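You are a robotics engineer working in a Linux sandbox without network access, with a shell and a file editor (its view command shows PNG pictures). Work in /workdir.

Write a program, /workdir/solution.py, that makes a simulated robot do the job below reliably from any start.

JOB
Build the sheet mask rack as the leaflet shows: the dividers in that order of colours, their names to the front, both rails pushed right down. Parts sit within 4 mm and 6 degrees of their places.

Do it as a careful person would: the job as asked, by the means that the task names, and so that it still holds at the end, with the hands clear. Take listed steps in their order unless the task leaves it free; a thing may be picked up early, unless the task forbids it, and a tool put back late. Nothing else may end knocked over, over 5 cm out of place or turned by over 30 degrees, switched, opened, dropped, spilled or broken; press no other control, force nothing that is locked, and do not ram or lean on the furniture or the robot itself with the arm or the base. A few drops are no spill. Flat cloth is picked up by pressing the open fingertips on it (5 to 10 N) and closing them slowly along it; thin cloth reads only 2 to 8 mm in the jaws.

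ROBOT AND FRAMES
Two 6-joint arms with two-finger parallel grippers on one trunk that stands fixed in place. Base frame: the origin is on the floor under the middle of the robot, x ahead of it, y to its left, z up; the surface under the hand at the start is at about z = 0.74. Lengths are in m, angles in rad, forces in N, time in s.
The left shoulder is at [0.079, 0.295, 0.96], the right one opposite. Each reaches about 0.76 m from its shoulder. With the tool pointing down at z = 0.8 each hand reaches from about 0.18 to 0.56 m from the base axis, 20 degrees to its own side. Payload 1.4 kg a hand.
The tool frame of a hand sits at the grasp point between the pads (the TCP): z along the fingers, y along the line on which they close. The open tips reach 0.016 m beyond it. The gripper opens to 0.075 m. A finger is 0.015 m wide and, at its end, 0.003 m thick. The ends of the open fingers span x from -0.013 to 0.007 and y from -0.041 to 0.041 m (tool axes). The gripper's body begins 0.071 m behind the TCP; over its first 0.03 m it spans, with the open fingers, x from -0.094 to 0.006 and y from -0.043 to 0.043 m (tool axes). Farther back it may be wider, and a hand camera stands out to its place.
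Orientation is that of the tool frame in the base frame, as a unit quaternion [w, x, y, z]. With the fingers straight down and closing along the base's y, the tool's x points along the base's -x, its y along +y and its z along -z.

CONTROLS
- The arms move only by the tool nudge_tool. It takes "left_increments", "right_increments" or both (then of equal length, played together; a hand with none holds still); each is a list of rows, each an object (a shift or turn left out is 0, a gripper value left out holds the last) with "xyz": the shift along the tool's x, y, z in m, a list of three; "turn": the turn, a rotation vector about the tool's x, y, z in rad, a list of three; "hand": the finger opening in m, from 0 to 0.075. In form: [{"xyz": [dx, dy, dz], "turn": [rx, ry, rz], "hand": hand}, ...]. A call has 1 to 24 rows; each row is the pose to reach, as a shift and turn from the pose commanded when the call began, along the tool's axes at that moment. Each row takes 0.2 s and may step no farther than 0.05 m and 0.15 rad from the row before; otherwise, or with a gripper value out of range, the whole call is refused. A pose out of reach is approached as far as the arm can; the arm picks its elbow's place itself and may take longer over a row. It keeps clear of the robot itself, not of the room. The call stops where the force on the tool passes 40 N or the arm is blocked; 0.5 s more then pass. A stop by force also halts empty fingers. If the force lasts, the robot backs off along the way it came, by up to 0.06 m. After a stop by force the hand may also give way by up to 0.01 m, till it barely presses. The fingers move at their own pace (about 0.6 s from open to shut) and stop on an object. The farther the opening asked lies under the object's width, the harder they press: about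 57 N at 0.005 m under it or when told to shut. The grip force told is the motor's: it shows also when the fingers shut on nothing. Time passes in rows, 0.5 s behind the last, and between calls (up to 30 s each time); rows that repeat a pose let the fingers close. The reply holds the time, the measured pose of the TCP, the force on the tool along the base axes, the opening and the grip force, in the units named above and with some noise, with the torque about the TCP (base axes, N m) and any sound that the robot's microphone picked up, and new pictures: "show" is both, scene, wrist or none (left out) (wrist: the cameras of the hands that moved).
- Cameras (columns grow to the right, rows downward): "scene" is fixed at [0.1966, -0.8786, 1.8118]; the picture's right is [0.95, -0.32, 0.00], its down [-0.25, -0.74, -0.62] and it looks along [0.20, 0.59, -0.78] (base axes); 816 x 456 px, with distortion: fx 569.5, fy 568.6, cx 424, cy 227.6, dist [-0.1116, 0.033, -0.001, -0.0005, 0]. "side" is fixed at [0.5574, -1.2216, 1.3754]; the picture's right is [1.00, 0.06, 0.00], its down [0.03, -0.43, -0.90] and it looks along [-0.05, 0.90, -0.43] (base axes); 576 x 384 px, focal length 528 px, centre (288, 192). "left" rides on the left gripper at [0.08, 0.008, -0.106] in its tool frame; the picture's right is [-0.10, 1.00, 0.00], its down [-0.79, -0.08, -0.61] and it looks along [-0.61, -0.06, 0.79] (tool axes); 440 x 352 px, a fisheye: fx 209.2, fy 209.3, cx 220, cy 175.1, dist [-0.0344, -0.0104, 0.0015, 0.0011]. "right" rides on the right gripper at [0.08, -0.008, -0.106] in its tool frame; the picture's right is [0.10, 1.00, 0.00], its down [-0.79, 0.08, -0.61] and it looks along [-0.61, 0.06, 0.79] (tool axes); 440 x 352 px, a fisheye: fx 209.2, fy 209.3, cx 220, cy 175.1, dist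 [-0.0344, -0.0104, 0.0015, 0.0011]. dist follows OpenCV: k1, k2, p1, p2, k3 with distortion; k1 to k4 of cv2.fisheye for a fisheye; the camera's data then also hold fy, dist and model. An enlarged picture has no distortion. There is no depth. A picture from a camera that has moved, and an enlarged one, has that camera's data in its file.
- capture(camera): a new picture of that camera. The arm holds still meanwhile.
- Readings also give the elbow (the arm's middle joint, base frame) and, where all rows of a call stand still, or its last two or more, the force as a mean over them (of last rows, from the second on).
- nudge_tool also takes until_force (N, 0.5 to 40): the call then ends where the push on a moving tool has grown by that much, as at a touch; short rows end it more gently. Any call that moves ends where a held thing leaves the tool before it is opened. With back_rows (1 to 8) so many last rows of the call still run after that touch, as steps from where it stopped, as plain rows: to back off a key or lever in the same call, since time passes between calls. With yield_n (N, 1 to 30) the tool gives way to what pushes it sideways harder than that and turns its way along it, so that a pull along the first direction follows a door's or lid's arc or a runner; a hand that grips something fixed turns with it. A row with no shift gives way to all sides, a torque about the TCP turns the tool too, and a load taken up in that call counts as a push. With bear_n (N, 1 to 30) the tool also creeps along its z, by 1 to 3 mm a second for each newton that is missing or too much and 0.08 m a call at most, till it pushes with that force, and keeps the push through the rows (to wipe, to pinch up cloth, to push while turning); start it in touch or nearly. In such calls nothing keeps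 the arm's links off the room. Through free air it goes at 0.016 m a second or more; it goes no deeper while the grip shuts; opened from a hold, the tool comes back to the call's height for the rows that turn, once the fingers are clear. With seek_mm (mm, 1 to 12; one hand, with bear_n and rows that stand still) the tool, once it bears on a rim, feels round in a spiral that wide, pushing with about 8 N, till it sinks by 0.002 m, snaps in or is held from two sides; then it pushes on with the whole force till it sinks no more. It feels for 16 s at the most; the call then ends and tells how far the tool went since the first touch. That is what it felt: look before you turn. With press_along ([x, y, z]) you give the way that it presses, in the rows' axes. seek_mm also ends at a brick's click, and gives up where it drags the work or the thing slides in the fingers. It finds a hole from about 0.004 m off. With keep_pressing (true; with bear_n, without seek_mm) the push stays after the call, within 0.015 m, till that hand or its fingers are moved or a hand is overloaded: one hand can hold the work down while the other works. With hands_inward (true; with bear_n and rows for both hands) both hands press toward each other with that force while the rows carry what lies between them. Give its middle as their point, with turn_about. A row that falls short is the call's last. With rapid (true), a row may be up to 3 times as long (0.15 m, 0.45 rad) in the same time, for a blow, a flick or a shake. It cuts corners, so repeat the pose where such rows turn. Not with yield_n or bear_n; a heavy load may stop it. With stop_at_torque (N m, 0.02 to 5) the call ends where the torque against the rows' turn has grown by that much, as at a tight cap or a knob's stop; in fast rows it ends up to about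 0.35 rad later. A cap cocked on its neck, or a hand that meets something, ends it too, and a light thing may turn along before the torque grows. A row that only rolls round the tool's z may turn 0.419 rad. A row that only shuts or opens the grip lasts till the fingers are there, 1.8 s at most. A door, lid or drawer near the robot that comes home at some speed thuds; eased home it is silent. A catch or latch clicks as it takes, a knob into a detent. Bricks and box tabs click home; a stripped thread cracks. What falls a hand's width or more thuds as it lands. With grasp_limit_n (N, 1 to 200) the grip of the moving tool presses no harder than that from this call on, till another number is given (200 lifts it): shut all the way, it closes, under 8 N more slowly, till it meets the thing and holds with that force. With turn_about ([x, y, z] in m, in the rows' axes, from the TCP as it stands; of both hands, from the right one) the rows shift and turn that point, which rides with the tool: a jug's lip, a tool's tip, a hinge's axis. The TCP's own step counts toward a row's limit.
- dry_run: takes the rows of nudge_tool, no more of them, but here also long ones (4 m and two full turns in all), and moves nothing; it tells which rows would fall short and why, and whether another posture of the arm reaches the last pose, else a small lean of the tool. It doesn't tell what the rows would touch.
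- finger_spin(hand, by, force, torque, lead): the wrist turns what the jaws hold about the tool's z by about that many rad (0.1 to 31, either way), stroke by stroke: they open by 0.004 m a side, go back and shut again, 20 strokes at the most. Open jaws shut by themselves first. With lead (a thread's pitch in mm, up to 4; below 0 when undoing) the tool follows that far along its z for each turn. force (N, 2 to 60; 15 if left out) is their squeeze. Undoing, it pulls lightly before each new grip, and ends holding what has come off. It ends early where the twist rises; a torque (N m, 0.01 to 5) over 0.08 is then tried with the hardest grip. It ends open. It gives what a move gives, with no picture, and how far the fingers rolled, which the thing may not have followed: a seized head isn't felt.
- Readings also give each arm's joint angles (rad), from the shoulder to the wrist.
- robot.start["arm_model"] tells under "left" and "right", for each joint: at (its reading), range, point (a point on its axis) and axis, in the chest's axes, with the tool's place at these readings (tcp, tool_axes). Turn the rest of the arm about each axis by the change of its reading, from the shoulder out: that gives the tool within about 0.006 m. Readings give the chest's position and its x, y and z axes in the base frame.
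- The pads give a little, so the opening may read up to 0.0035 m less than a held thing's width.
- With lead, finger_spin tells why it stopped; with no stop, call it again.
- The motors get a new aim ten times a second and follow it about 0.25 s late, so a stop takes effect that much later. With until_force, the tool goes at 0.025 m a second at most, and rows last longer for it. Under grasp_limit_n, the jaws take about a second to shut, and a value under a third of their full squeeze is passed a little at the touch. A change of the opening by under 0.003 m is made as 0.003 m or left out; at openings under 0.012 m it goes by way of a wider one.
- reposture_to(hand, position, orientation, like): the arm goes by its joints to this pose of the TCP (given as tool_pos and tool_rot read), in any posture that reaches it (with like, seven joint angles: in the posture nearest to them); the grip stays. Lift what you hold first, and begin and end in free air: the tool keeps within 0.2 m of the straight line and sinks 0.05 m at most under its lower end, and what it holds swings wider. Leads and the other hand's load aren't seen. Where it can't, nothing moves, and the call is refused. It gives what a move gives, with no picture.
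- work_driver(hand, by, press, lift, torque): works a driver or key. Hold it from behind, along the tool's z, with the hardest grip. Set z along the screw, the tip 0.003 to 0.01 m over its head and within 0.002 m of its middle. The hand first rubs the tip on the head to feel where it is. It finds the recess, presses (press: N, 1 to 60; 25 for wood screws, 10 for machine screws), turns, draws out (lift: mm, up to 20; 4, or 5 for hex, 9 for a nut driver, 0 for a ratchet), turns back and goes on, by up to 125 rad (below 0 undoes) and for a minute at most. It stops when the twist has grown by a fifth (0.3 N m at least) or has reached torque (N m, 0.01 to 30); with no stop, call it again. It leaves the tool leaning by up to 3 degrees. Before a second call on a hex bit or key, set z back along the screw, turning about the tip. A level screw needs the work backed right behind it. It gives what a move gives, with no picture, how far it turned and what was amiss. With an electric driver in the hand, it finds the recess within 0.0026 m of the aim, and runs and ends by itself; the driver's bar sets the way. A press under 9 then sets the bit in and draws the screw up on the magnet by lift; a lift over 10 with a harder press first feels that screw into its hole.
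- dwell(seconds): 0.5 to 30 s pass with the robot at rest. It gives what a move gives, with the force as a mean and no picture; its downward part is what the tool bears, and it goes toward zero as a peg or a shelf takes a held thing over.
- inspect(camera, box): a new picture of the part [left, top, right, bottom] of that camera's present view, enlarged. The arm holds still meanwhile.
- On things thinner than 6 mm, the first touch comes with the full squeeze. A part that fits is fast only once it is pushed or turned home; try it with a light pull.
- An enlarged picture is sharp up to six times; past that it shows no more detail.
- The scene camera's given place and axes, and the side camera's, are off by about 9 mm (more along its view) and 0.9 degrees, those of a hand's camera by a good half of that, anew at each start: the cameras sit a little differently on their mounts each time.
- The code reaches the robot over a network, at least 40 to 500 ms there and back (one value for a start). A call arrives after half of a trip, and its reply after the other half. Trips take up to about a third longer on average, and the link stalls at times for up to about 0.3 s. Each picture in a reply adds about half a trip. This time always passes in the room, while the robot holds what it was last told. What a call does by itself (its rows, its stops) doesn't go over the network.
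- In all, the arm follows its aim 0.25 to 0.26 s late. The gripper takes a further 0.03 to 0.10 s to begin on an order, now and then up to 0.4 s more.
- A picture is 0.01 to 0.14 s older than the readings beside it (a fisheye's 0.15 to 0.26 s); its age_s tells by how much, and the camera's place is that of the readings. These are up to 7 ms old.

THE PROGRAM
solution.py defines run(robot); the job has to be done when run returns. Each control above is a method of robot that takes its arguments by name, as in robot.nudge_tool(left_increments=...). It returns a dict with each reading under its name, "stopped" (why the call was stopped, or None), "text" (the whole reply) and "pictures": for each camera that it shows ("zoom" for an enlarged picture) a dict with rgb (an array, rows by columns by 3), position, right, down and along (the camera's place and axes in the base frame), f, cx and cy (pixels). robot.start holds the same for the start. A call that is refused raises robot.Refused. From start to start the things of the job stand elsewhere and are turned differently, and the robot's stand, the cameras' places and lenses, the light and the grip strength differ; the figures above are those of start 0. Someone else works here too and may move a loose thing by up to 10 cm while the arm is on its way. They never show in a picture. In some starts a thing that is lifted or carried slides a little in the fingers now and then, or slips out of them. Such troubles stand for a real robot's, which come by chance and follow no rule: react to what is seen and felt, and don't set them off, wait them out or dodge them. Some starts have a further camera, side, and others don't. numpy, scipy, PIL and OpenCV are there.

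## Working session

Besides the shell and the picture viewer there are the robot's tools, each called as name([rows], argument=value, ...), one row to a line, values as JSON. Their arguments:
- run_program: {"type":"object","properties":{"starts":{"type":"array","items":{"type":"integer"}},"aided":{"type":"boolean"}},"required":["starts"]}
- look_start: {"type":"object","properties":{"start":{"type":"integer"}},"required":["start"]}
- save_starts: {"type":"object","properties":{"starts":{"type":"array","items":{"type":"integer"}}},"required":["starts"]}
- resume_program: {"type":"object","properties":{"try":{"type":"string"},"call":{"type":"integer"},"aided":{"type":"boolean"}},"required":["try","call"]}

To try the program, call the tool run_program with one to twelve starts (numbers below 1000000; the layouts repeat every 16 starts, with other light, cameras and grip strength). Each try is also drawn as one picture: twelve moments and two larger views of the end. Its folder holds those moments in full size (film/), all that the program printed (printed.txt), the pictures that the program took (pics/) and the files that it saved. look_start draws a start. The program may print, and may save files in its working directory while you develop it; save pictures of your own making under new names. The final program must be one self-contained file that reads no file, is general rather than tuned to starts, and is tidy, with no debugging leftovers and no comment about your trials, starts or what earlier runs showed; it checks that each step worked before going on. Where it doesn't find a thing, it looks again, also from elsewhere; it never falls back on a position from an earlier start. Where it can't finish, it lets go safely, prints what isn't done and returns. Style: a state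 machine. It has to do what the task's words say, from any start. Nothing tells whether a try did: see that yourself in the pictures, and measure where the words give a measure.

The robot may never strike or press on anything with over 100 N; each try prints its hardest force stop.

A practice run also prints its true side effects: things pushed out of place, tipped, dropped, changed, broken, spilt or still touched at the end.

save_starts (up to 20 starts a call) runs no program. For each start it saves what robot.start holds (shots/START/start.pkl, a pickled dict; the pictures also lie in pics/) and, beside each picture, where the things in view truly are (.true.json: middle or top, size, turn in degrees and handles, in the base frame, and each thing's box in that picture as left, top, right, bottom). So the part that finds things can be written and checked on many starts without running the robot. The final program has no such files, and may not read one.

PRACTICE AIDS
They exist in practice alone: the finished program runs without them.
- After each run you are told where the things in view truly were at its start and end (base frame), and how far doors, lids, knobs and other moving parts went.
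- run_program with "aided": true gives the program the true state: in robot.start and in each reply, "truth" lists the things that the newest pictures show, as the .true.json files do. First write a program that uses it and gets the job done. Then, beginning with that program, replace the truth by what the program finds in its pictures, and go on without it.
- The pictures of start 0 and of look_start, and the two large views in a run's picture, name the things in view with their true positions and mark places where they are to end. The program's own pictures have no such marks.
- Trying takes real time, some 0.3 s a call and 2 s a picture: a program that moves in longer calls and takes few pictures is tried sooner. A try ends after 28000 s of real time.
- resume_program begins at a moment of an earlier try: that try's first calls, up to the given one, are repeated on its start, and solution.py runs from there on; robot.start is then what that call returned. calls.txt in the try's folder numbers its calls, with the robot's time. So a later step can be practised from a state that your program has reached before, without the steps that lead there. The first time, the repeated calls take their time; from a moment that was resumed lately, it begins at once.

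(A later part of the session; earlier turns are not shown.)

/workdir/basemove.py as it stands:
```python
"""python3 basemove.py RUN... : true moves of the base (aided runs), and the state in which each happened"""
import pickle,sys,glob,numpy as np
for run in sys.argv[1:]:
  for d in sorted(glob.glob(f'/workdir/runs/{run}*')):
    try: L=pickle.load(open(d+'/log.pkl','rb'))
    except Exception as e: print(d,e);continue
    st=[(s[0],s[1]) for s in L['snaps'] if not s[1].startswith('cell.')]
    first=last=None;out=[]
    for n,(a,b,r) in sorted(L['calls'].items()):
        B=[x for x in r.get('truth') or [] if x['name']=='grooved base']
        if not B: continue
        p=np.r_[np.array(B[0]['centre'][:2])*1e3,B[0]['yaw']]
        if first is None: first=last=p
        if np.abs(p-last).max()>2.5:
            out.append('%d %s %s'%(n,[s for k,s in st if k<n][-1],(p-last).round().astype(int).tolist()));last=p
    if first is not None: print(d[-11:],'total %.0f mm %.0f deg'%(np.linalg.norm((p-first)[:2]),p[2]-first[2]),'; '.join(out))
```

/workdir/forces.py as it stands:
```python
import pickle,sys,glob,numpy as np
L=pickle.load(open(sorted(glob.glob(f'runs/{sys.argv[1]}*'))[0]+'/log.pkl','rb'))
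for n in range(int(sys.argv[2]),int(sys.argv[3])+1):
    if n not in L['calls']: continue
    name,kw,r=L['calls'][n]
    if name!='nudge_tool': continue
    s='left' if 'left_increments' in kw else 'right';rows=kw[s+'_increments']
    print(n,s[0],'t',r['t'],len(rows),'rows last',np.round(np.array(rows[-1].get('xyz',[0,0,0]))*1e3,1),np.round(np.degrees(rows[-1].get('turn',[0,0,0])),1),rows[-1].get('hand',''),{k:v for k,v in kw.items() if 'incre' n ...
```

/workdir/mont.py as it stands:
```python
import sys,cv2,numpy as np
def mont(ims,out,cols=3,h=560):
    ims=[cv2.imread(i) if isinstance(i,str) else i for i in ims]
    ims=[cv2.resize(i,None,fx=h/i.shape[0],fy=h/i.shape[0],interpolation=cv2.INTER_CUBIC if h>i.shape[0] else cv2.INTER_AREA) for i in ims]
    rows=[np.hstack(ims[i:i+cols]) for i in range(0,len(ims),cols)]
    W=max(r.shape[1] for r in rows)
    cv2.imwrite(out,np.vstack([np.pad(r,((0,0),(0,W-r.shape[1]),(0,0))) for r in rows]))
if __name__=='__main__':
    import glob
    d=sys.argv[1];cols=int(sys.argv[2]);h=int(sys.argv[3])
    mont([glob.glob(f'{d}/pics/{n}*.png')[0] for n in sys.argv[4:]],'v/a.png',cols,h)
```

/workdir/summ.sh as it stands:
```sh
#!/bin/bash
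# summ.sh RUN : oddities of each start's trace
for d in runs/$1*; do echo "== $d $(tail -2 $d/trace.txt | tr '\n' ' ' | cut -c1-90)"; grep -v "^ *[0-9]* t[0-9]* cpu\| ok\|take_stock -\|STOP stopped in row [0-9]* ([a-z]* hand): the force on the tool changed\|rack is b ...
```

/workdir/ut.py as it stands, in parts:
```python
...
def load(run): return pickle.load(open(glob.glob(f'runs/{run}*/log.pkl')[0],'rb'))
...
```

run_program(starts=[79,80,81,82,83,84,86,87,88,91,92,93], aided=true)

```text
start 79: the program ran to its end; ended at 991 s after 505 calls; force stops 0; side effects: none; picture: runs/029_start79/film.png
truly, at the start (base frame, m): grooved base middle [0.477, -0.165, 0.751], turned -98.0 degrees; back plate middle [0.582, -0.406, 0.811], turned -92.0 degrees; olive divider middle [0.522, 0.133, 0.801], turned -87.0 degrees; cucumber divider middle [0.531, -0.404, 0.801], turned -92.0 degrees; blueberry divider middle [0.477, 0.131, 0.801], turned -87.0 degrees; pomegranate divider middle [0.444, -0.402, 0.795], turned -92.0 degrees; honey divider middle [0.569, 0.136, 0.795], turned -87.0 degrees; aloe divider middle [0.489, -0.403, 0.795], turned -92.0 degrees; notched rail middle [0.372, 0.125, 0.755], turned 3.0 degrees; notched rail middle [0.382, -0.4, 0.755], turned -2.0 degrees; left file tray middle [0.464, 0.13, 0.75], turned -87.0 degrees; right file tray middle [0.474, -0.403, 0.75], turned -92.0 degrees
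truly, at the end (base frame, m): grooved base middle [0.477, -0.165, 0.751], turned -97.0 degrees; back plate middle [0.561, -0.176, 0.814], turned -97.0 degrees; olive divider middle [0.533, -0.172, 0.804], turned -97.0 degrees; cucumber divider middle [0.505, -0.169, 0.804], turned -97.0 degrees; blueberry divider middle [0.477, -0.165, 0.804], turned -97.0 degrees; pomegranate divider middle [0.449, -0.162, 0.798], turned -97.0 degrees; honey divider middle [0.422, -0.158, 0.798], turned -97.0 degrees; aloe divider middle [0.394, -0.154, 0.798], turned -97.0 degrees; notched rail middle [0.486, -0.099, 0.809], turned -97.0 degrees; notched rail middle [0.468, -0.231, 0.809], turned 83.0 degrees; right file tray middle [0.438, -0.4, 0.75], turned -91.0 degrees; left file tray middle [0.464, 0.13, 0.75], turned -87.0 degrees
The rack is built.

start 80: the program ran to its end; ended at 1040 s after 471 calls; force stops 0; side effects: none; picture: runs/029_start80/film.png
truly, at the start (base frame, m): grooved base middle [0.45, -0.15, 0.751], turned -90.0 degrees; back plate middle [0.546, -0.382, 0.811], turned -90.0 degrees; olive divider middle [0.491, 0.122, 0.801], turned -90.0 degrees; cucumber divider middle [0.496, -0.382, 0.801], turned -90.0 degrees; blueberry divider middle [0.446, 0.122, 0.801], turned -90.0 degrees; pomegranate divider middle [0.408, -0.381, 0.795], turned -90.0 degrees; honey divider middle [0.538, 0.122, 0.795], turned -90.0 degrees; aloe divider middle [0.453, -0.382, 0.795], turned -90.0 degrees; notched rail middle [0.341, 0.122, 0.755], turned 0.0 degrees; notched rail middle [0.346, -0.381, 0.755], turned 0.0 degrees; right file tray middle [0.438, -0.381, 0.75], turned -90.0 degrees
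truly, at the end (base frame, m): grooved base middle [0.45, -0.15, 0.751], turned -90.0 degrees; back plate middle [0.534, -0.15, 0.814], turned -90.0 degrees; olive divider middle [0.506, -0.15, 0.804], turned -90.0 degrees; cucumber divider middle [0.478, -0.15, 0.804], turned -90.0 degrees; blueberry divider middle [0.45, -0.15, 0.804], turned -90.0 degrees; pomegranate divider middle [0.422, -0.15, 0.798], turned -90.0 degrees; honey divider middle [0.394, -0.15, 0.798], turned -90.0 degrees; aloe divider middle [0.366, -0.15, 0.798], turned -90.0 degrees; notched rail middle [0.45, -0.083, 0.81], turned -90.0 degrees; notched rail middle [0.45, -0.217, 0.81], turned 90.0 degrees; right file tray middle [0.438, -0.381, 0.75], turned -90.0 degrees; left file tray middle [0.434, 0.122, 0.75], turned -90.0 degrees
The rack is built.

start 81: the program ran to its end; ended at 1012 s after 470 calls; force stops 0; side effects: none; picture: runs/029_start81/film.png
truly, at the start (base frame, m): grooved base middle [0.42, -0.173, 0.751], turned -101.0 degrees; back plate middle [0.532, -0.45, 0.811], turned -84.0 degrees; olive divider middle [0.488, 0.136, 0.801], turned -69.0 degrees; cucumber divider middle [0.482, -0.456, 0.801], turned -84.0 degrees; blueberry divider middle [0.446, 0.12, 0.801], turned -69.0 degrees; pomegranate divider middle [0.395, -0.465, 0.795], turned -84.0 degrees; honey divider middle [0.532, 0.153, 0.795], turned -69.0 degrees; aloe divider middle [0.439, -0.46, 0.795], turned -84.0 degrees; notched rail middle [0.348, 0.083, 0.755], turned 21.0 degrees; notched rail middle [0.333, -0.472, 0.755], turned 6.0 degrees; left file tray middle [0.434, 0.115, 0.75], turned -69.0 degrees; right file tray middle [0.424, -0.462, 0.75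], turned -84.0 degrees
truly, at the end (base frame, m): grooved base middle [0.42, -0.173, 0.751], turned -101.0 degrees; back plate middle [0.503, -0.19, 0.814], turned -101.0 degrees; olive divider middle [0.475, -0.184, 0.804], turned -102.0 degrees; cucumber divider middle [0.447, -0.179, 0.804], turned -102.0 degrees; blueberry divider middle [0.42, -0.173, 0.804], turned -102.0 degrees; pomegranate divider middle [0.392, -0.168, 0.798], turned -101.0 degrees; honey divider middle [0.365, -0.162, 0.798], turned -101.0 degrees; aloe divider middle [0.338, -0.157, 0.798], turned -101.0 degrees; notched rail middle [0.433, -0.108, 0.809], turned -101.0 degrees; notched rail middle [0.407, -0.239, 0.809], turned 79.0 degrees; right file tray middle [0.424, -0.462, 0.75], turned -84.0 degrees; left file tray middle [0.433, 0.115, 0.75], turned -69.0 degrees
The rack is built.

start 82: the program ran to its end; ended at 1014 s after 507 calls; force stops 0; side effects: none; picture: runs/029_start82/film.png
truly, at the start (base frame, m): grooved base middle [0.473, -0.174, 0.751], turned -91.0 degrees; back plate middle [0.587, -0.414, 0.811], turned -83.0 degrees; olive divider middle [0.506, 0.09, 0.801], turned -91.0 degrees; cucumber divider middle [0.536, -0.42, 0.801], turned -83.0 degrees; blueberry divider middle [0.461, 0.091, 0.801], turned -91.0 degrees; pomegranate divider middle [0.449, -0.43, 0.795], turned -83.0 degrees; honey divider middle [0.553, 0.089, 0.795], turned -91.0 degrees; aloe divider middle [0.494, -0.425, 0.795], turned -83.0 degrees; notched rail middle [0.356, 0.094, 0.755], turned -1.0 degrees; notched rail middle [0.388, -0.438, 0.755], turned 7.0 degrees; left file tray middle [0.448, 0.092, 0.75], turned -91.0 degrees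; right file tray middle [0.479, -0.427, 0.75], turned -83.0 degrees
truly, at the end (base frame, m): grooved base middle [0.46, -0.174, 0.751], turned -91.0 degrees; back plate middle [0.545, -0.175, 0.814], turned -91.0 degrees; olive divider middle [0.516, -0.174, 0.804], turned -91.0 degrees; cucumber divider middle [0.488, -0.174, 0.804], turned -91.0 degrees; blueberry divider middle [0.46, -0.174, 0.804], turned -91.0 degrees; pomegranate divider middle [0.432, -0.174, 0.798], turned -91.0 degrees; honey divider middle [0.404, -0.173, 0.798], turned -91.0 degrees; aloe divider middle [0.376, -0.172, 0.798], turned -91.0 degrees; notched rail middle [0.461, -0.107, 0.81], turned -91.0 degrees; notched rail middle [0.459, -0.24, 0.81], turned 89.0 degrees; right file tray middle [0.453, -0.432, 0.75], turned -83.0 degrees; left file tray middle [0.448, 0.092, 0.75], turned -91.0 degrees
pick: the right arm does not reach the back plate this way
The rack is built.

start 83: the program ran to its end; ended at 1040 s after 434 calls; force stops 0; side effects: none; picture: runs/029_start83/film.png
truly, at the start (base frame, m): grooved base middle [0.425, -0.104, 0.751], turned -92.0 degrees; back plate middle [0.542, -0.375, 0.811], turned -100.0 degrees; olive divider middle [0.488, 0.223, 0.801], turned -93.0 degrees; cucumber divider middle [0.492, -0.366, 0.801], turned -100.0 degrees; blueberry divider middle [0.443, 0.225, 0.801], turned -93.0 degrees; pomegranate divider middle [0.406, -0.35, 0.795], turned -100.0 degrees; honey divider middle [0.536, 0.22, 0.795], turned -93.0 degrees; aloe divider middle [0.45, -0.358, 0.795], turned -100.0 degrees; notched rail middle [0.339, 0.231, 0.755], turned -3.0 degrees; notched rail middle [0.345, -0.339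, 0.755], turned -10.0 degrees; right file tray middle [0.435, -0.355, 0.75], turned -100.0 degrees; left file tray middle [0.431, 0.226, 0.75], turned -93.0 degrees
truly, at the end (base frame, m): grooved base middle [0.425, -0.104, 0.751], turned -92.0 degrees; back plate middle [0.509, -0.107, 0.814], turned -92.0 degrees; olive divider middle [0.481, -0.106, 0.804], turned -92.0 degrees; cucumber divider middle [0.453, -0.105, 0.804], turned -92.0 degrees; blueberry divider middle [0.425, -0.104, 0.804], turned -92.0 degrees; pomegranate divider middle [0.397, -0.103, 0.798], turned -92.0 degrees; honey divider middle [0.369, -0.102, 0.798], turned -92.0 degrees; aloe divider middle [0.341, -0.101, 0.798], turned -92.0 degrees; notched rail middle [0.427, -0.037, 0.81], turned 88.0 degrees; notched rail middle [0.421, -0.171, 0.81], turned -92.0 degrees; right file tray middle [0.41, -0.35, 0.75], turned -100.0 degrees; left file tray middle [0.431, 0.226, 0.75], turned -93.0 degrees
pick: the right arm does not reach the back plate this way
The rack is built.

start 84: the program ran to its end; ended at 1280 s after 585 calls; force stops 0; side effects: none; picture: runs/029_start84/film.png
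truly, at the start (base frame, m): grooved base middle [0.464, -0.17, 0.751], turned -96.0 degrees; back plate middle [0.586, -0.406, 0.811], turned -86.0 degrees; olive divider middle [0.516, 0.159, 0.801], turned -88.0 degrees; cucumber divider middle [0.535, -0.409, 0.801], turned -86.0 degrees; blueberry divider middle [0.471, 0.157, 0.801], turned -88.0 degrees; pomegranate divider middle [0.448, -0.415, 0.795], turned -86.0 degrees; honey divider middle [0.564, 0.16, 0.795], turned -88.0 degrees; aloe divider middle [0.493, -0.412, 0.795], turned -86.0 degrees; notched rail middle [0.367, 0.154, 0.755], turned 2.0 degrees; notched rail middle [0.386, -0.42, 0.755], turned 4.0 degrees; left file tray middle [0.459, 0.157, 0.75], turned -88.0 degrees; right file tray middle [0.478, -0.413, 0.75], turned -86.0 degrees
truly, at the end (base frame, m): grooved base middle [0.464, -0.17, 0.751], turned -96.0 degrees; back plate middle [0.548, -0.179, 0.814], turned -96.0 degrees; olive divider middle [0.519, -0.176, 0.804], turned -96.0 degrees; cucumber divider middle [0.492, -0.173, 0.804], turned -96.0 degrees; blueberry divider middle [0.464, -0.17, 0.804], turned -96.0 degrees; pomegranate divider middle [0.436, -0.167, 0.798], turned -96.0 degrees; honey divider middle [0.408, -0.164, 0.798], turned -96.0 degrees; aloe divider middle [0.381, -0.161, 0.798], turned -96.0 degrees; notched rail middle [0.471, -0.104, 0.809], turned -96.0 degrees; notched rail middle [0.457, -0.236, 0.809], turned 84.0 degrees; right file tray middle [0.446, -0.417, 0.75], turned -86.0 degrees; left file tray middle [0.459, 0.157, 0.75], turned -88.0 degrees
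pick: the right arm does not reach the back plate this way
   call 490 STOP stopped in row 5 (right hand): the held thing left the tool; the commanded pose   
pick: the right rail has slipped out
The rack is built.

start 86: the program ran to its end; ended at 1149 s after 551 calls; force stops 0; side effects: none; picture: runs/029_start86/film.png
truly, at the start (base frame, m): grooved base middle [0.499, -0.116, 0.751], turned -89.0 degrees; back plate middle [0.582, -0.396, 0.811], turned -100.0 degrees; olive divider middle [0.534, 0.156, 0.801], turned -101.0 degrees; cucumber divider middle [0.532, -0.387, 0.801], turned -100.0 degrees; blueberry divider middle [0.49, 0.165, 0.801], turned -101.0 degrees; pomegranate divider middle [0.446, -0.372, 0.795], turned -100.0 degrees; honey divider middle [0.58, 0.147, 0.795], turned -101.0 degrees; aloe divider middle [0.49, -0.38, 0.795], turned -100.0 degrees; notched rail middle [0.387, 0.185, 0.755], turned -11.0 degrees; notched rail middle [0.384, -0.362, 0.755], turned -10.0 degrees; left file tray middle [0.477, 0.167, 0.75], turned -101.0 degrees; right file tray middle [0.475, -0.377, 0.75], turned -100.0 degrees
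truly, at the end (base frame, m): grooved base middle [0.485, -0.116, 0.751], turned -89.0 degrees; back plate middle [0.569, -0.114, 0.814], turned -89.0 degrees; olive divider middle [0.541, -0.114, 0.804], turned -89.0 degrees; cucumber divider middle [0.513, -0.115, 0.804], turned -89.0 degrees; blueberry divider middle [0.485, -0.115, 0.804], turned -89.0 degrees; pomegranate divider middle [0.457, -0.116, 0.798], turned -89.0 degrees; honey divider middle [0.429, -0.116, 0.798], turned -89.0 degrees; aloe divider middle [0.401, -0.117, 0.798], turned -89.0 degrees; notched rail middle [0.484, -0.049, 0.81], turned 91.0 degrees; notched rail middle [0.486, -0.181, 0.81], turned -89.0 degrees; right file tray middle [0.452, -0.372, 0.75], turned -100.0 degrees; left file tray middle [0.437, 0.176, 0.75], turned -101.0 degrees
truly, parts that move: pink gift box right back ear turns from 90 (shut) to 0 (open) degrees: 0 at the start, 0 to 0 on the way, 0 at the end; pink gift box right lid wing turns from 90 (shut) to 0 (open) degrees: 0 at the start, 0 to 0 on the way, 0 at the end; pink gift box right side turns from 90 (shut) to 0 (open) degrees: 0 at the start, 0 to 0 on the way, 0 at the end; pink gift box right front ear turns from 90 (shut) to 0 (open) degrees: -0 at the start, -0 to -0 on the way, -0 at the end; pink gift box lid flap turns from 90 (shut) to 0 (open) degrees: 0 at the start, 0 to 0 on the way, 0 at the end; pink gift box lid turns from 90 (shut) to 0 (open) degrees: 0 at the start, 0 to 0 on the way, 0 at the end
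pick: the right arm does not reach the back plate this way
The rack is built.

start 87: the program ran to its end; ended at 972 s after 506 calls; force stops 0; side effects: none; picture: runs/029_start87/film.png
truly, at the start (base frame, m): grooved base middle [0.493, -0.158, 0.751], turned -91.0 degrees; back plate middle [0.589, -0.417, 0.811], turned -75.0 degrees; olive divider middle [0.522, 0.094, 0.801], turned -99.0 degrees; cucumber divider middle [0.54, -0.429, 0.801], turned -75.0 degrees; blueberry divider middle [0.478, 0.101, 0.801], turned -99.0 degrees; pomegranate divider middle [0.455, -0.451, 0.795], turned -75.0 degrees; honey divider middle [0.569, 0.087, 0.795], turned -99.0 degrees; aloe divider middle [0.498, -0.44, 0.795], turned -75.0 degrees; notched rail middle [0.374, 0.116, 0.755], turned -9.0 degrees; notched rail middle [0.395, -0.467, 0.755], turned 15.0 degrees; right file tray middle [0.484, -0.444, 0.75], turned -75.0 degrees; left file tray middle [0.465, 0.103, 0.75], turned -99.0 degrees
truly, at the end (base frame, m): grooved base middle [0.467, -0.158, 0.751], turned -90.0 degrees; back plate middle [0.55, -0.158, 0.814], turned -90.0 degrees; olive divider middle [0.522, -0.158, 0.804], turned -90.0 degrees; cucumber divider middle [0.494, -0.158, 0.804], turned -90.0 degrees; blueberry divider middle [0.466, -0.158, 0.804], turned -90.0 degrees; pomegranate divider middle [0.438, -0.158, 0.798], turned -90.0 degrees; honey divider middle [0.411, -0.159, 0.798], turned -90.0 degrees; aloe divider middle [0.383, -0.159, 0.798], turned -90.0 degrees; notched rail middle [0.467, -0.092, 0.809], turned -90.0 degrees; notched rail middle [0.467, -0.225, 0.809], turned 90.0 degrees; right file tray middle [0.484, -0.444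, 0.75], turned -75.0 degrees; left file tray middle [0.435, 0.107, 0.75], turned -99.0 degrees
The rack is built.

start 88: the program ran to its end; ended at 1050 s after 486 calls; force stops 0; side effects: none; picture: runs/029_start88/film.png
truly, at the start (base frame, m): grooved base middle [0.504, -0.107, 0.751], turned -90.0 degrees; back plate middle [0.564, -0.347, 0.811], turned -94.0 degrees; olive divider middle [0.525, 0.227, 0.801], turned -78.0 degrees; cucumber divider middle [0.514, -0.344, 0.801], turned -94.0 degrees; blueberry divider middle [0.481, 0.218, 0.801], turned -78.0 degrees; pomegranate divider middle [0.426, -0.338, 0.795], turned -94.0 degrees; honey divider middle [0.571, 0.236, 0.795], turned -78.0 degrees; aloe divider middle [0.471, -0.341, 0.795], turned -94.0 degrees; notched rail middle [0.378, 0.196, 0.755], turned 12.0 degrees; notched rail middle [0.365, -0.333, 0.755], turned -4.0 degrees; right file tray middle [0.456, -0.34, 0.75], turned -94.0 degrees; left file tray middle [0.468, 0.215, 0.75], turned -78.0 degrees
truly, at the end (base frame, m): grooved base middle [0.504, -0.107, 0.751], turned -90.0 degrees; back plate middle [0.588, -0.107, 0.814], turned -90.0 degrees; olive divider middle [0.56, -0.107, 0.804], turned -90.0 degrees; cucumber divider middle [0.532, -0.107, 0.804], turned -90.0 degrees; blueberry divider middle [0.504, -0.107, 0.804], turned -90.0 degrees; pomegranate divider middle [0.476, -0.107, 0.798], turned -90.0 degrees; honey divider middle [0.448, -0.107, 0.798], turned -90.0 degrees; aloe divider middle [0.42, -0.107, 0.798], turned -90.0 degrees; notched rail middle [0.504, -0.04, 0.81], turned 90.0 degrees; notched rail middle [0.503, -0.174, 0.81], turned 90.0 degrees; right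 file tray middle [0.442, -0.338, 0.75], turned -94.0 degrees; left file tray middle [0.468, 0.215, 0.75], turned -78.0 degrees
The rack is built.

start 91: the program ran to its end; ended at 979 s after 458 calls; force stops 0; side effects: none; picture: runs/029_start91/film.png
truly, at the start (base frame, m): grooved base middle [0.435, -0.164, 0.751], turned -92.0 degrees; back plate middle [0.539, -0.393, 0.811], turned -86.0 degrees; olive divider middle [0.476, 0.178, 0.801], turned -80.0 degrees; cucumber divider middle [0.488, -0.396, 0.801], turned -86.0 degrees; blueberry divider middle [0.432, 0.17, 0.801], turned -80.0 degrees; pomegranate divider middle [0.401, -0.402, 0.795], turned -86.0 degrees; honey divider middle [0.523, 0.187, 0.795], turned -80.0 degrees; aloe divider middle [0.446, -0.399, 0.795], turned -86.0 degrees; notched rail middle [0.329, 0.152, 0.755], turned 10.0 degrees; notched rail middle [0.339, -0.406, 0.755], turned 4.0 degrees; right file tray middle [0.431, -0.4, 0.75], turned -86.0 degrees; left file tray middle [0.419, 0.168, 0.75], turned -80.0 degrees
truly, at the end (base frame, m): grooved base middle [0.435, -0.164, 0.751], turned -92.0 degrees; back plate middle [0.519, -0.167, 0.814], turned -92.0 degrees; olive divider middle [0.491, -0.166, 0.804], turned -92.0 degrees; cucumber divider middle [0.463, -0.164, 0.804], turned -92.0 degrees; blueberry divider middle [0.435, -0.163, 0.804], turned -92.0 degrees; pomegranate divider middle [0.407, -0.162, 0.798], turned -92.0 degrees; honey divider middle [0.379, -0.161, 0.798], turned -92.0 degrees; aloe divider middle [0.351, -0.16, 0.798], turned -92.0 degrees; notched rail middle [0.438, -0.097, 0.809], turned 88.0 degrees; notched rail middle [0.432, -0.229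, 0.809], turned 88.0 degrees; right file tray middle [0.431, -0.4, 0.75], turned -86.0 degrees; left file tray middle [0.419, 0.168, 0.75], turned -80.0 degrees
truly, parts that move: pink gift box right lid wing turns from 90 (shut) to 0 (open) degrees: 0 at the start, 0 to 0 on the way, 0 at the end; pink gift box right back ear turns from 90 (shut) to 0 (open) degrees: 0 at the start, 0 to 0 on the way, 0 at the end; pink gift box right side turns from 90 (shut) to 0 (open) degrees: 0 at the start, 0 to 0 on the way, 0 at the end
The rack is built.

start 92: the program ran to its end; ended at 677 s after 472 calls; force stops 0; side effects: file back is still touched; picture: runs/029_start92/film.png
truly, at the start (base frame, m): grooved base middle [0.483, -0.173, 0.751], turned -82.0 degrees; back plate middle [0.587, -0.437, 0.811], turned -88.0 degrees; olive divider middle [0.51, 0.11, 0.801], turned -87.0 degrees; cucumber divider middle [0.536, -0.438, 0.801], turned -88.0 degrees; blueberry divider middle [0.465, 0.108, 0.801], turned -87.0 degrees; pomegranate divider middle [0.449, -0.441, 0.795], turned -88.0 degrees; honey divider middle [0.557, 0.112, 0.795], turned -87.0 degrees; aloe divider middle [0.494, -0.44, 0.795], turned -88.0 degrees; notched rail middle [0.361, 0.103, 0.755], turned 3.0 degrees; notched rail middle [0.387, -0.444, 0.755], turned 2.0 degrees; left file tray middle [0.453, 0.107, 0.75], turned -87.0 degrees; right file tray middle [0.479, -0.44, 0.75], turned -88.0 degrees
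truly, at the end (base frame, m): grooved base middle [0.454, -0.184, 0.751], turned -77.0 degrees; back plate middle [0.375, -0.208, 0.827], turned -77.0 degrees; olive divider middle [0.51, 0.11, 0.801], turned -87.0 degrees; cucumber divider middle [0.536, -0.438, 0.801], turned -88.0 degrees; blueberry divider middle [0.465, 0.108, 0.801], turned -87.0 degrees; pomegranate divider middle [0.449, -0.441, 0.795], turned -88.0 degrees; honey divider middle [0.557, 0.112, 0.795], turned -87.0 degrees; aloe divider middle [0.494, -0.44, 0.795], turned -88.0 degrees; notched rail middle [0.361, 0.103, 0.755], turned 3.0 degrees; notched rail middle [0.387, -0.444, 0.755], turned 2.0 degrees; right file tray middle [0.479, -0.44, 0.75], turned -88.0 degrees; left file tray middle [0.453, 0.107, 0.75], turned -87.0 degrees; rack leaflet middle [0.787, -0.197, 0.873], turned -84.0 degrees
insert: the back plate does not go in
insert: the back plate does not go in
insert: the back plate does not go in
insert: the back plate does not go in
insert: the back plate does not go in
dev: gave up

start 93: the program ran to its end; ended at 994 s after 486 calls; force stops 0; side effects: none; picture: runs/029_start93/film.png
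truly, at the start (base frame, m): grooved base middle [0.344, -0.16, 0.751], turned -86.0 degrees; back plate middle [0.445, -0.418, 0.811], turned -97.0 degrees; olive divider middle [0.39, 0.177, 0.801], turned -92.0 degrees; cucumber divider middle [0.395, -0.412, 0.801], turned -97.0 degrees; blueberry divider middle [0.345, 0.179, 0.801], turned -92.0 degrees; pomegranate divider middle [0.308, -0.401, 0.795], turned -97.0 degrees; honey divider middle [0.437, 0.176, 0.795], turned -92.0 degrees; aloe divider middle [0.353, -0.407, 0.795], turned -97.0 degrees; notched rail middle [0.241, 0.183, 0.755], turned -2.0 degrees; notched rail middle [0.246, -0.394, 0.755], turned -7.0 degrees; left file tray middle [0.333, 0.18, 0.75], turned -92.0 degrees; right file tray middle [0.338, -0.405, 0.75], turned -97.0 degrees; rack leaflet middle [0.629, -0.162, 0.873], turned -97.0 degrees
truly, at the end (base frame, m): grooved base middle [0.344, -0.16, 0.751], turned -86.0 degrees; back plate middle [0.427, -0.154, 0.814], turned -86.0 degrees; olive divider middle [0.4, -0.156, 0.804], turned -86.0 degrees; cucumber divider middle [0.372, -0.158, 0.804], turned -86.0 degrees; blueberry divider middle [0.344, -0.16, 0.804], turned -86.0 degrees; pomegranate divider middle [0.316, -0.162, 0.798], turned -86.0 degrees; honey divider middle [0.288, -0.164, 0.798], turned -86.0 degrees; aloe divider middle [0.26, -0.166, 0.798], turned -86.0 degrees; notched rail middle [0.34, -0.093, 0.809], turned -86.0 degrees; notched rail middle [0.349, -0.227, 0.809], turned 94.0 degrees; right file tray middle [0.338, -0.405, 0.75], turned -97.0 degrees; left file tray middle [0.333, 0.18, 0.75], turned -92.0 degrees; rack leaflet middle [0.629, -0.162, 0.873], turned -97.0 degrees
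      7 locate FAIL Rtray 73.3/9.6 [r 95 0.85]
      33 locate FAIL Ltray 86.4/4.8 [l 93 0.98]
      260 look FAIL load 0.0/0.0 [r 287 0.18] (122 0.26) [l 512 0.42] (83 0.85) off [-26.42   0.22  76.69   0.17   0.06  -0.33]
   call 389 STOP stopped in row 6 (right hand): the held thing left the tool; the commanded pose   
approach: the right rail has slipped out
The rack is built.
```

```bash
cd /workdir
sed -n 1,75p runs/029_start92/trace.txt | cut -c1-215; python3 basemove.py 029_start92
```

```text
  0 t0 cpu1 SURVEY   
      2 calibrate ok
      4 locate ok base 70.8/13.6 Rhand 4.6/3.8 [r 418 0.99]
      7 locate ok Rtray 77.7/7.7 Rhand 2.5/2.0 [r 132 0.98]
      8 take_stock - Rhand 1.9/0.5 [r 453 0.98]
      21 find_loose ok at [ 399.53 -439.56  744.  ] up [0. 0. 1.] [r 109 0.95]
      24 calibrate ok
      26 locate ok Lhand 10.3/5.3 [l 494 0.95]
      29 locate ok Ltray 40.5/8.1 Lhand 4.8/0.4 [l 158 0.97]
      30 take_stock - Lhand 3.8/0.8 [l 382 0.97]
      43 find_loose ok at [339.82 109.3  744.  ] up [0. 0. 1.] [l 78 0.97]
 44 t51 cpu28 NEXT_PART   
 44 t51 cpu28 PLAN back plate  
 44 t51 cpu29 DRAW_NEARER back plate right {'base': 29}
      47 look ok base 2.8/0.0 Rhand 4.6/0.6 [r 552 0.95] off [ -31.64 -272.57   -2.99    0.1     1.98   -6.11]
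      49 look ok base 0.4/0.1 Rhand 0.7/0.2 [r 520 0.97] off [ -31.49 -272.27   -2.99    0.1     1.98   -6.  ]
      51 look ok base 0.7/0.1 Rhand 0.3/0.1 [r 404 0.98] off [ -30.9  -271.46   -2.99    0.1     1.98   -5.88]
      58 look ok base 2.0/0.9 Rhand 0.2/0.1 [r 490 0.98] off [  -7.25 -274.54   -2.99    0.11    1.98   -6.83]
 58 t75 cpu31 PLAN back plate right 
 58 t75 cpu31 PICK back plate right y+15 z96 h-1 l-45
      62 look ok Rtray 4.9/1.3 Rhand 8.6/3.9 [r 507 0.96]
      64 look ok Rtray 2.0/0.0 Rhand 4.1/0.5 [r 538 0.94]
      66 look ok Rtray 1.6/0.3 Rhand 1.6/0.2 [r 534 0.96]
 71 t99 cpu35 CARRY back plate right y+14 z95 h-1 l-45
 71 t99 cpu35 APPROACH back plate right y+14 z95 h-1 l-45
 75 t115 cpu38 ALIGN back plate right y+14 z95 h-1 l-45
      77 look ok base 1.0/0.4 Rhand 2.2/1.2 Lhand 7.9/1.2 load 7.7/1.9 [l 306 0.94] (70 0.94) [r 351 0.98] (57 0.97) off [-192.23    3.33   81.68    1.13    0.37    0.96]
      81 look ok base 1.2/0.1 Rhand 0.3/0.2 Lhand 4.3/0.7 load 1.8/0.9 [l 148 0.84] (91 0.95) [r 387 0.98] (70 0.97) off [-169.4    -3.1    22.42   -4.02    0.15    0.21]
      85 look ok base 0.1/0.0 Rhand 0.4/0.1 Lhand 1.1/0.1 load 0.5/0.1 [l 180 0.85] (91 0.94) [r 380 0.99] (70 0.97) off [-167.33   -3.21   23.16   -3.13   -0.      0.22]
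 85 t125 cpu41 INSERT back plate right y+11 z91 h-1 l-45
   call 86 STOP stopped in row 15 (right hand): the force on the tool changed by as much as was   
      88 look ok base 0.2/0.1 Rhand 0.6/0.1 Lhand 2.1/0.2 load 1.2/0.7 [l 137 0.81] (77 0.92) [r 395 0.98] (69 0.97) off [-169.66  -11.9    14.33   -4.06    0.51    0.46]
 89 t133 cpu43 ALIGN back plate right y+11 z92 h-1 l-45
      91 look ok base 1.6/0.2 Rhand 0.4/0.1 Lhand 1.8/0.2 load 0.8/0.6 [l 162 0.88] (91 0.95) [r 400 0.97] (70 0.97) off [-169.46   -3.93   19.64   -2.42    0.74   -0.39]
      95 look ok base 0.9/0.0 Rhand 1.0/0.1 Lhand 2.5/0.3 load 2.3/0.4 [l 177 0.88] (93 0.91) [r 382 0.99] (68 0.95) off [-165.89    1.64   23.62   -3.08   -0.89   -0.45]
      98 look ok base 0.7/0.1 Rhand 0.3/0.1 Lhand 0.7/0.1 load 0.4/0.1 [l 184 0.88] (91 0.91) [r 389 0.98] (68 0.95) off [-168.29   -2.06   23.74   -3.15   -0.31    0.25]
 98 t140 cpu46 INSERT back plate right y+9 z91 h-1 l-45
      101 look ok base 0.7/0.1 Rhand 2.3/0.3 Lhand 1.6/0.1 load 1.2/0.7 [l 153 0.80] (75 0.91) [r 394 0.98] (67 0.95) off [-168.95  -12.87   13.54   -4.41    0.16    0.25]
102 t149 cpu48 ALIGN back plate right y+9 z92 h-1 l-44
      104 look ok base 2.1/0.3 Rhand 1.7/0.3 Lhand 1.9/0.3 load 0.3/0.4 [l 157 0.85] (84 0.91) [r 413 0.98] (68 0.95) off [-168.84   -4.51   15.36   -2.55    0.75   -0.01]
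      108 look ok base 0.4/0.1 Rhand 0.7/0.1 Lhand 1.3/0.2 load 0.2/0.2 [l 164 0.90] (92 0.92) [r 406 0.98] (68 0.95) off [-168.37    0.78   18.88   -2.02   -0.23    0.02]
      112 look ok base 0.7/0.0 Rhand 0.3/0.2 Lhand 1.0/0.2 load 0.4/0.1 [l 187 0.86] (91 0.91) [r 386 0.99] (68 0.95) off [-166.88   -2.25   23.67   -3.3    -0.34    0.11]
      115 look ok base 0.9/0.0 Rhand 0.3/0.1 Lhand 1.2/0.1 load 0.7/0.1 [l 185 0.89] (91 0.92) [r 384 0.99] (68 0.95) off [-167.3    -1.9    23.67   -3.43   -0.27   -0.01]
115 t160 cpu52 INSERT back plate right y+9 z91 h-1 l-45
      118 look ok base 0.9/0.0 Rhand 1.8/0.4 Lhand 0.8/0.2 load 1.2/0.7 [l 150 0.82] (73 0.92) [r 393 0.98] (67 0.95) off [-169.13  -14.64   13.66   -4.45    0.23    0.21]
119 t168 cpu53 ALIGN back plate right y+9 z92 h-1 l-44
      121 look ok base 2.0/0.3 Rhand 1.4/0.4 Lhand 1.5/0.2 load 2.1/1.5 [l 150 0.85] (93 0.93) [r 413 0.97] (69 0.95) off [-169.61   -0.13   15.91   -1.02    1.21   -0.31]
      125 look ok base 1.2/0.2 Rhand 0.4/0.3 Lhand 1.9/0.4 load 3.8/1.1 [l 168 0.82] (90 0.95) [r 398 0.98] (69 0.97) off [-168.56   -2.09   20.58   -2.99    0.02    0.02]
      129 look ok base 0.3/0.1 Rhand 0.3/0.2 Lhand 0.5/0.1 load 0.9/0.2 [l 183 0.86] (90 0.91) [r 386 0.99] (68 0.97) off [-166.68   -1.05   23.03   -3.02   -0.48   -0.01]
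      133 look ok base 0.3/0.0 Rhand 0.3/0.1 Lhand 1.1/0.2 load 0.9/0.2 [l 185 0.86] (90 0.92) [r 380 0.99] (70 0.97) off [-166.38   -1.32   24.61   -2.95   -0.54    0.15]
      137 look ok base 0.1/0.1 Rhand 0.2/0.0 Lhand 0.9/0.1 load 0.4/0.2 [l 184 0.88] (90 0.95) [r 384 0.99] (68 0.97) off [-167.53   -3.35   23.32   -3.35   -0.06   -0.13]
137 t186 cpu59 INSERT back plate right y+11 z91 h-1 l-44
      140 look ok base 0.5/0.3 Rhand 2.7/0.5 Lhand 1.5/0.2 load 9.4/5.6 [l 169 0.86] (88 0.90) [r 371 0.99] (70 0.97) off [-166.33   -6.71   19.35    0.24    0.3     2.45]
insert: the back plate does not go in
141 t195 cpu60 RECOVER back plate right y+10 z90 h-1 l-50
146 t209 cpu61 SURVEY back plate right y+10 z90 h-1 l-50
      149 look ok base 1.0/0.1 Lhand 1.2/0.5 load 0.0/0.0 [l 547 0.94] (0 0.00) off [-209.17 -164.76  168.22   35.88  -44.04  -96.32]
      151 look ok Ltray 1.3/0.2 Lhand 2.9/0.7 load 0.0/0.0 [l 424 0.96] (0 0.00)
      152 take_stock - Lhand 0.5/0.0 load 0.0/0.0 [l 387 0.95] (0 0.00)
153 t226 cpu63 CARRY back plate right y+10 z90 h-1 l-50
153 t226 cpu63 APPROACH back plate right y+10 z90 h-1 l-50
157 t238 cpu65 ALIGN back plate right y+10 z90 h-1 l-50
      159 look ok base 1.9/0.1 Rhand 2.8/0.5 Lhand 4.1/1.0 load 2.0/0.8 [l 273 0.93] (70 0.94) [r 318 0.99] (70 0.97) off [-192.66   -4.35   75.21   -0.32    0.14    0.23]
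      162 look ok base 1.3/0.0 Rhand 0.8/0.3 Lhand 4.6/0.7 load 0.5/0.5 [l 129 0.84] (91 0.95) [r 376 0.98] (69 0.97) off [-169.1    -1.87   23.29   -3.89    0.26   -0.05]
      165 look ok base 0.2/0.1 Rhand 0.3/0.0 Lhand 1.6/0.2 load 0.7/0.2 [l 140 0.85] (92 0.94) [r 373 0.98] (69 0.95) off [-168.26   -2.86   22.55   -3.55    0.07    0.07]
165 t245 cpu68 INSERT back plate right y+9 z91 h-1 l-49
      168 look ok base 0.7/0.1 Rhand 2.5/0.0 Lhand 1.2/0.2 load 1.0/0.7 [l 121 0.81] (77 0.92) [r 381 0.98] (67 0.96) off [-169.     -9.85   14.52   -3.72   -0.19    0.34]
169 t253 cpu69 ALIGN back plate right y+9 z91 h-1 l-48
      171 look ok base 1.9/0.2 Rhand 1.2/0.3 Lhand 2.0/0.2 load 0.2/0.4 [l 120 0.83] (81 0.93) [r 394 0.98] (68 0.96) off [-169.08   -5.28   14.87   -3.32    1.21   -0.18]
      175 look ok base 0.2/0.1 Rhand 1.2/0.1 Lhand 0.8/0.1 load 0.5/0.3 [l 129 0.88] (93 0.96) [r 399 0.98] (69 0.96) off [-169.24    1.77   17.64   -1.62   -0.01   -0.46]
      179 look ok base 1.0/0.0 Rhand 0.5/0.3 Lhand 2.4/0.2 load 0.7/0.3 [l 154 0.86] (91 0.95) [r 369 0.99] (70 0.96) off [-166.42   -1.65   24.44   -3.04   -0.74   -0.14]
      182 look ok base 0.1/0.2 Rhand 0.3/0.1 Lhand 1.4/0.3 load 0.8/0.0 [l 148 0.85] (90 0.95) [r 370 0.99] (69 0.97) off [-167.7    -3.41   23.14   -3.08   -0.28    0.23]
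182 t265 cpu74 INSERT back plate right y+10 z91 h-1 l-48
      185 look ok base 0.5/0.1 Rhand 2.0/0.1 Lhand 2.3/0.3 load 0.9/0.9 [l 122 0.82] (74 0.92) [r 378 0.98] (67 0.96) off [-168.97  -11.94   13.74   -4.26    0.19    0.35]
186 t272 cpu75 ALIGN back plate right y+9 z92 h-1 l-48
029_start92 total 31 mm 5 deg 54 draw_nearer [-11, -1, 1]; 55 draw_nearer [-16, -3, 0]; 258 insert [-3, -4, 3]; 261 insert [1, -3, 0]
```

```bash
cd /workdir && ./summ.sh 029 6 | grep -v "^$" | cut -c1-170
```

```text
== runs/029_start79 504 t985 cpu282 FINISH  right  The rack is built. 
 1 DRAW_NEARER back plate right {'right tray': 40}; 3 HAND_OVER; 1 STRAIGHTEN;
== runs/029_start80 470 t1032 cpu259 FINISH  right  The rack is built. 
 1 HAND_OVER; 1 STRAIGHTEN;
== runs/029_start81 469 t1006 cpu279 FINISH  right  The rack is built. 
 1 HAND_OVER; 1 STRAIGHTEN;
== runs/029_start82 506 t1007 cpu275 FINISH  right  The rack is built. 
pick: the right arm does not reach the back plate this way
 1 DRAW_NEARER back plate right {'right tray': 17, 'base': 17}; 1 DRAW_NEARER back plate right {'right tray': 17}; 1 HAND_OVER; 1 STRAIGHTEN;
== runs/029_start83 433 t1032 cpu242 FINISH  right  The rack is built. 
pick: the right arm does not reach the back plate this way
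 1 DRAW_NEARER back plate right {'right tray': 29}; 1 HAND_OVER; 1 STRAIGHTEN;
== runs/029_start84 584 t1272 cpu286 FINISH  right  The rack is built. 
pick: the right arm does not reach the back plate this way
   call 490 STOP stopped in row 5 (right hand): the held thing left the tool; the commanded pose   
pick: the right rail has slipped out
 2 DRAW_NEARER back plate right {'right tray': 17}; 3 HAND_OVER; 1 SEARCH right rail right; 1 STRAIGHTEN;
== runs/029_start86 550 t1140 cpu292 FINISH  right  The rack is built. 
pick: the right arm does not reach the back plate this way
 1 DRAW_NEARER back plate right {'right tray': 60, 'base': 17}; 1 DRAW_NEARER honey divider left {'left tray': 40}; 2 HAND_OVER; 1 SEARCH right rail left; 1 STRAIGHTEN;
== runs/029_start87 505 t966 cpu251 FINISH  right  The rack is built. 
 1 DRAW_NEARER back plate right {'base': 29}; 1 DRAW_NEARER honey divider left {'left tray': 29}; 2 HAND_OVER; 1 STRAIGHTEN;
== runs/029_start88 485 t1042 cpu262 FINISH  right  The rack is built. 
 1 DRAW_NEARER back plate right {'right tray': 17}; 2 HAND_OVER; 1 STRAIGHTEN;
== runs/029_start91 457 t972 cpu261 FINISH  right  The rack is built. 
 2 HAND_OVER; 1 STRAIGHTEN;
== runs/029_start92 insert: the back plate does not go in dev: gave up 
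insert: the back plate does not go in
insert: the back plate does not go in
insert: the back plate does not go in
insert: the back plate does not go in
insert: the back plate does not go in
dev: gave up
 1 DRAW_NEARER back plate right {'base': 29};
== runs/029_start93 485 t988 cpu288 FINISH  right  The rack is built. 
      7 locate FAIL Rtray 73.3/9.6 [r 95 0.85]
      33 locate FAIL Ltray 86.4/4.8 [l 93 0.98]
      260 look FAIL load 0.0/0.0 [r 287 0.18] (122 0.26) [l 512 0.42] (83 0.85) off [-26.42   0.22  76.69   0.17   0.06  -0.33]
   call 389 STOP stopped in row 6 (right hand): the held thing left the tool; the commanded pose   
approach: the right rail has slipped out
 1 HAND_OVER; 1 STRAIGHTEN;
```

```bash
cd /workdir && python3 forces.py 029_start92 82 102 | cut -c1-230; python3 - <<'EOF'
import pickle
L=pickle.load(open('/workdir/runs/029_start92/log.pkl','rb'))
for n in (83,86,99):
    print(n, L['calls'][n][2]['text'][:900].replace('\n',' | '))
EOF
python3 rp.py 029_start92 85 88
```

```text
82 r t 123.5 5 rows last [ 1.5 -1.2  0.1] [-0.  -1.   0.3]  {} p [0.3722, -0.1672, 0.8608] F [-0.4, 1.5, -0.4] T [0.02, 0.1, 0.03] w 0.0034 
83 r t 125.1 5 rows last [-0.2 -0.3 -0.5] [ 0.3 -0.5  0.1]  {} p [0.3728, -0.1667, 0.8617] F [0.0, 1.3, -0.7] T [0.06, 0.05, 0.03] w 0.0034 
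86 r t 129.9 16 rows last [-18.4   0.8  18.8] [-0.  -3.1  0.3]  {'until_force': 10} p [0.3721, -0.174, 0.8525] F [-1.3, 0.1, 0.3] T [-0.1, -0.03, -0.01] w 0.0034 STOP
89 r t 133.1 5 rows last [  2.   -2.2 -11. ] [ 0.1 -0.3  0.8]  {} p [0.3712, -0.1668, 0.8581] F [-1.7, -1.5, 0.7] T [0.01, 0.05, 0.02] w 0.0034 
92 r t 136.0 5 rows last [ 0.8 -0.3 -4.2] [0.8 0.6 0.3]  {} p [0.3707, -0.1636, 0.8601] F [-1.1, 0.4, -0.2] T [0.03, 0.05, 0.01] w 0.0034 
93 r t 137.6 5 rows last [ 1.5 -0.  -0.4] [-0.1  0.2 -0. ]  {} p [0.3723, -0.1633, 0.8625] F [1.0, 0.9, -1.2] T [0.05, 0.02, -0.03] w 0.0034 
96 r t 140.5 5 rows last [2.4 1.  3.4] [-0.3 -0.1 -1. ]  {} p [0.3716, -0.1674, 0.8623] F [-0.3, -0.7, -1.3] T [0.01, 0.02, -0.03] w 0.0034 
99 r t 145.9 17 rows last [-17.9  -0.5  20.3] [-0.2 -3.1  0.1]  {'until_force': 13} p [0.3725, -0.1768, 0.8503] F [-3.1, 4.1, 9.8] T [-0.19, 0.03, -0.4] w 0.0034 
102 r t 149.1 6 rows last [  1.9  -0.9 -12.8] [ 0.1 -0.9  0.9]  {} p [0.3719, -0.1693, 0.8541] F [-0.4, 0.0, 0.7] T [-0.26, 0.05, -0.03] w 0.0034 
83 t: 125.1 | left_tool_pos: [0.2322, 0.0478, 0.9908] | left_tool_rot: [0.14, -0.061, 0.883, -0.444] | left_force: [-0.1, -0.9, 0.3] | left_mean force: [0.53, -0.41, 0.43] | left_wrist_torque: [0.02, 0.0, -0.01] | left_grip_width: 0.075 | left_finger_force: 0.0 | left_joint angles: [0.609, -0.487, 0.0, 2.508, 0.241, 1.098, 0.974] | left_elbow: [-0.025, 0.3589, 1.193] | right_tool_pos: [0.3728, -0.1667, 0.8617] | right_tool_rot: [0.254, 0.719, -0.56, 0.324] | right_force: [0.0, 1.3, -0.7] | right_mean force: [0.05, 1.35, -0.75] | right_wrist_torque: [0.06, 0.05, 0.03] | right_grip_width: 0.0034 | right_finger_force: 53.1 | right_joint angles: [0.798, 0.848, 0.0, 1.517, 1.316, 2.264, -0.822] | right_elbow: [0.2119, -0.1441, 1.135] | right joints allow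 a turn about the tool's z of: [2.967, -1.222] | chest position: [-0.0001, -0.0, 0.9599] | chest axes: [[1.0, 0.0, 0.0], [0.0, 1.0, 0.0], [0.0, 0.0, 1.0]]
86 t: 129.9 | left_tool_pos: [0.2323, 0.0478, 0.9907] | left_tool_rot: [0.14, -0.061, 0.883, -0.444] | left_force: [0.6, 0.6, 0.5] | left_wrist_torque: [0.02, 0.0, -0.01] | left_grip_width: 0.075 | left_finger_force: 0.0 | left_joint angles: [0.609, -0.487, 0.0, 2.508, 0.241, 1.098, 0.974] | left_elbow: [-0.025, 0.3589, 1.193] | right_tool_pos: [0.3721, -0.174, 0.8525] | right_tool_rot: [0.259, 0.722, -0.554, 0.324] | right_force: [-1.3, 0.1, 0.3] | right_wrist_torque: [-0.1, -0.03, -0.01] | right_grip_width: 0.0034 | right_finger_force: 53.0 | right_joint angles: [0.787, 0.852, 0.0, 1.557, 1.272, 2.272, -0.843] | right_elbow: [0.2142, -0.1451, 1.134] | right joints allow a turn about the tool's z of: [2.967, -1.222] | chest position: [-0.0001, -0.0, 0.9599] | chest axes: [[1.0, 0.0, 0.0], [0.0, 1.0, 0.0], [0.0, 0.0, 1.0]] | stopped in row 15 (right hand): the force on the tool changed by as much as was asked; the commanded pose 
99 t: 145.9 | left_tool_pos: [0.2323, 0.0478, 0.9907] | left_tool_rot: [0.14, -0.061, 0.883, -0.444] | left_force: [-0.3, 0.4, -0.3] | left_wrist_torque: [0.02, 0.03, -0.01] | left_grip_width: 0.075 | left_finger_force: 0.0 | left_joint angles: [0.609, -0.487, 0.0, 2.508, 0.241, 1.098, 0.974] | left_elbow: [-0.025, 0.3589, 1.193] | right_tool_pos: [0.3725, -0.1768, 0.8503] | right_tool_rot: [0.258, 0.724, -0.551, 0.325] | right_force: [-3.1, 4.1, 9.8] | right_wrist_torque: [-0.19, 0.03, -0.4] | right_grip_width: 0.0034 | right_finger_force: 52.8 | right_joint angles: [0.784, 0.845, 0.0, 1.58, 1.248, 2.278, -0.855] | right_elbow: [0.2142, -0.1459, 1.1352] | right joints allow a turn about the tool's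 z of: [2.967, -1.047] | chest position: [-0.0002, 0.0002, 0.9599] | chest axes: [[1.0, 0.0, 0.0001], [0.0, 1.0, -0.0002], [-0.0001, 0.0002, 1.0]]
85 cell.look True
88 cell.look True
```

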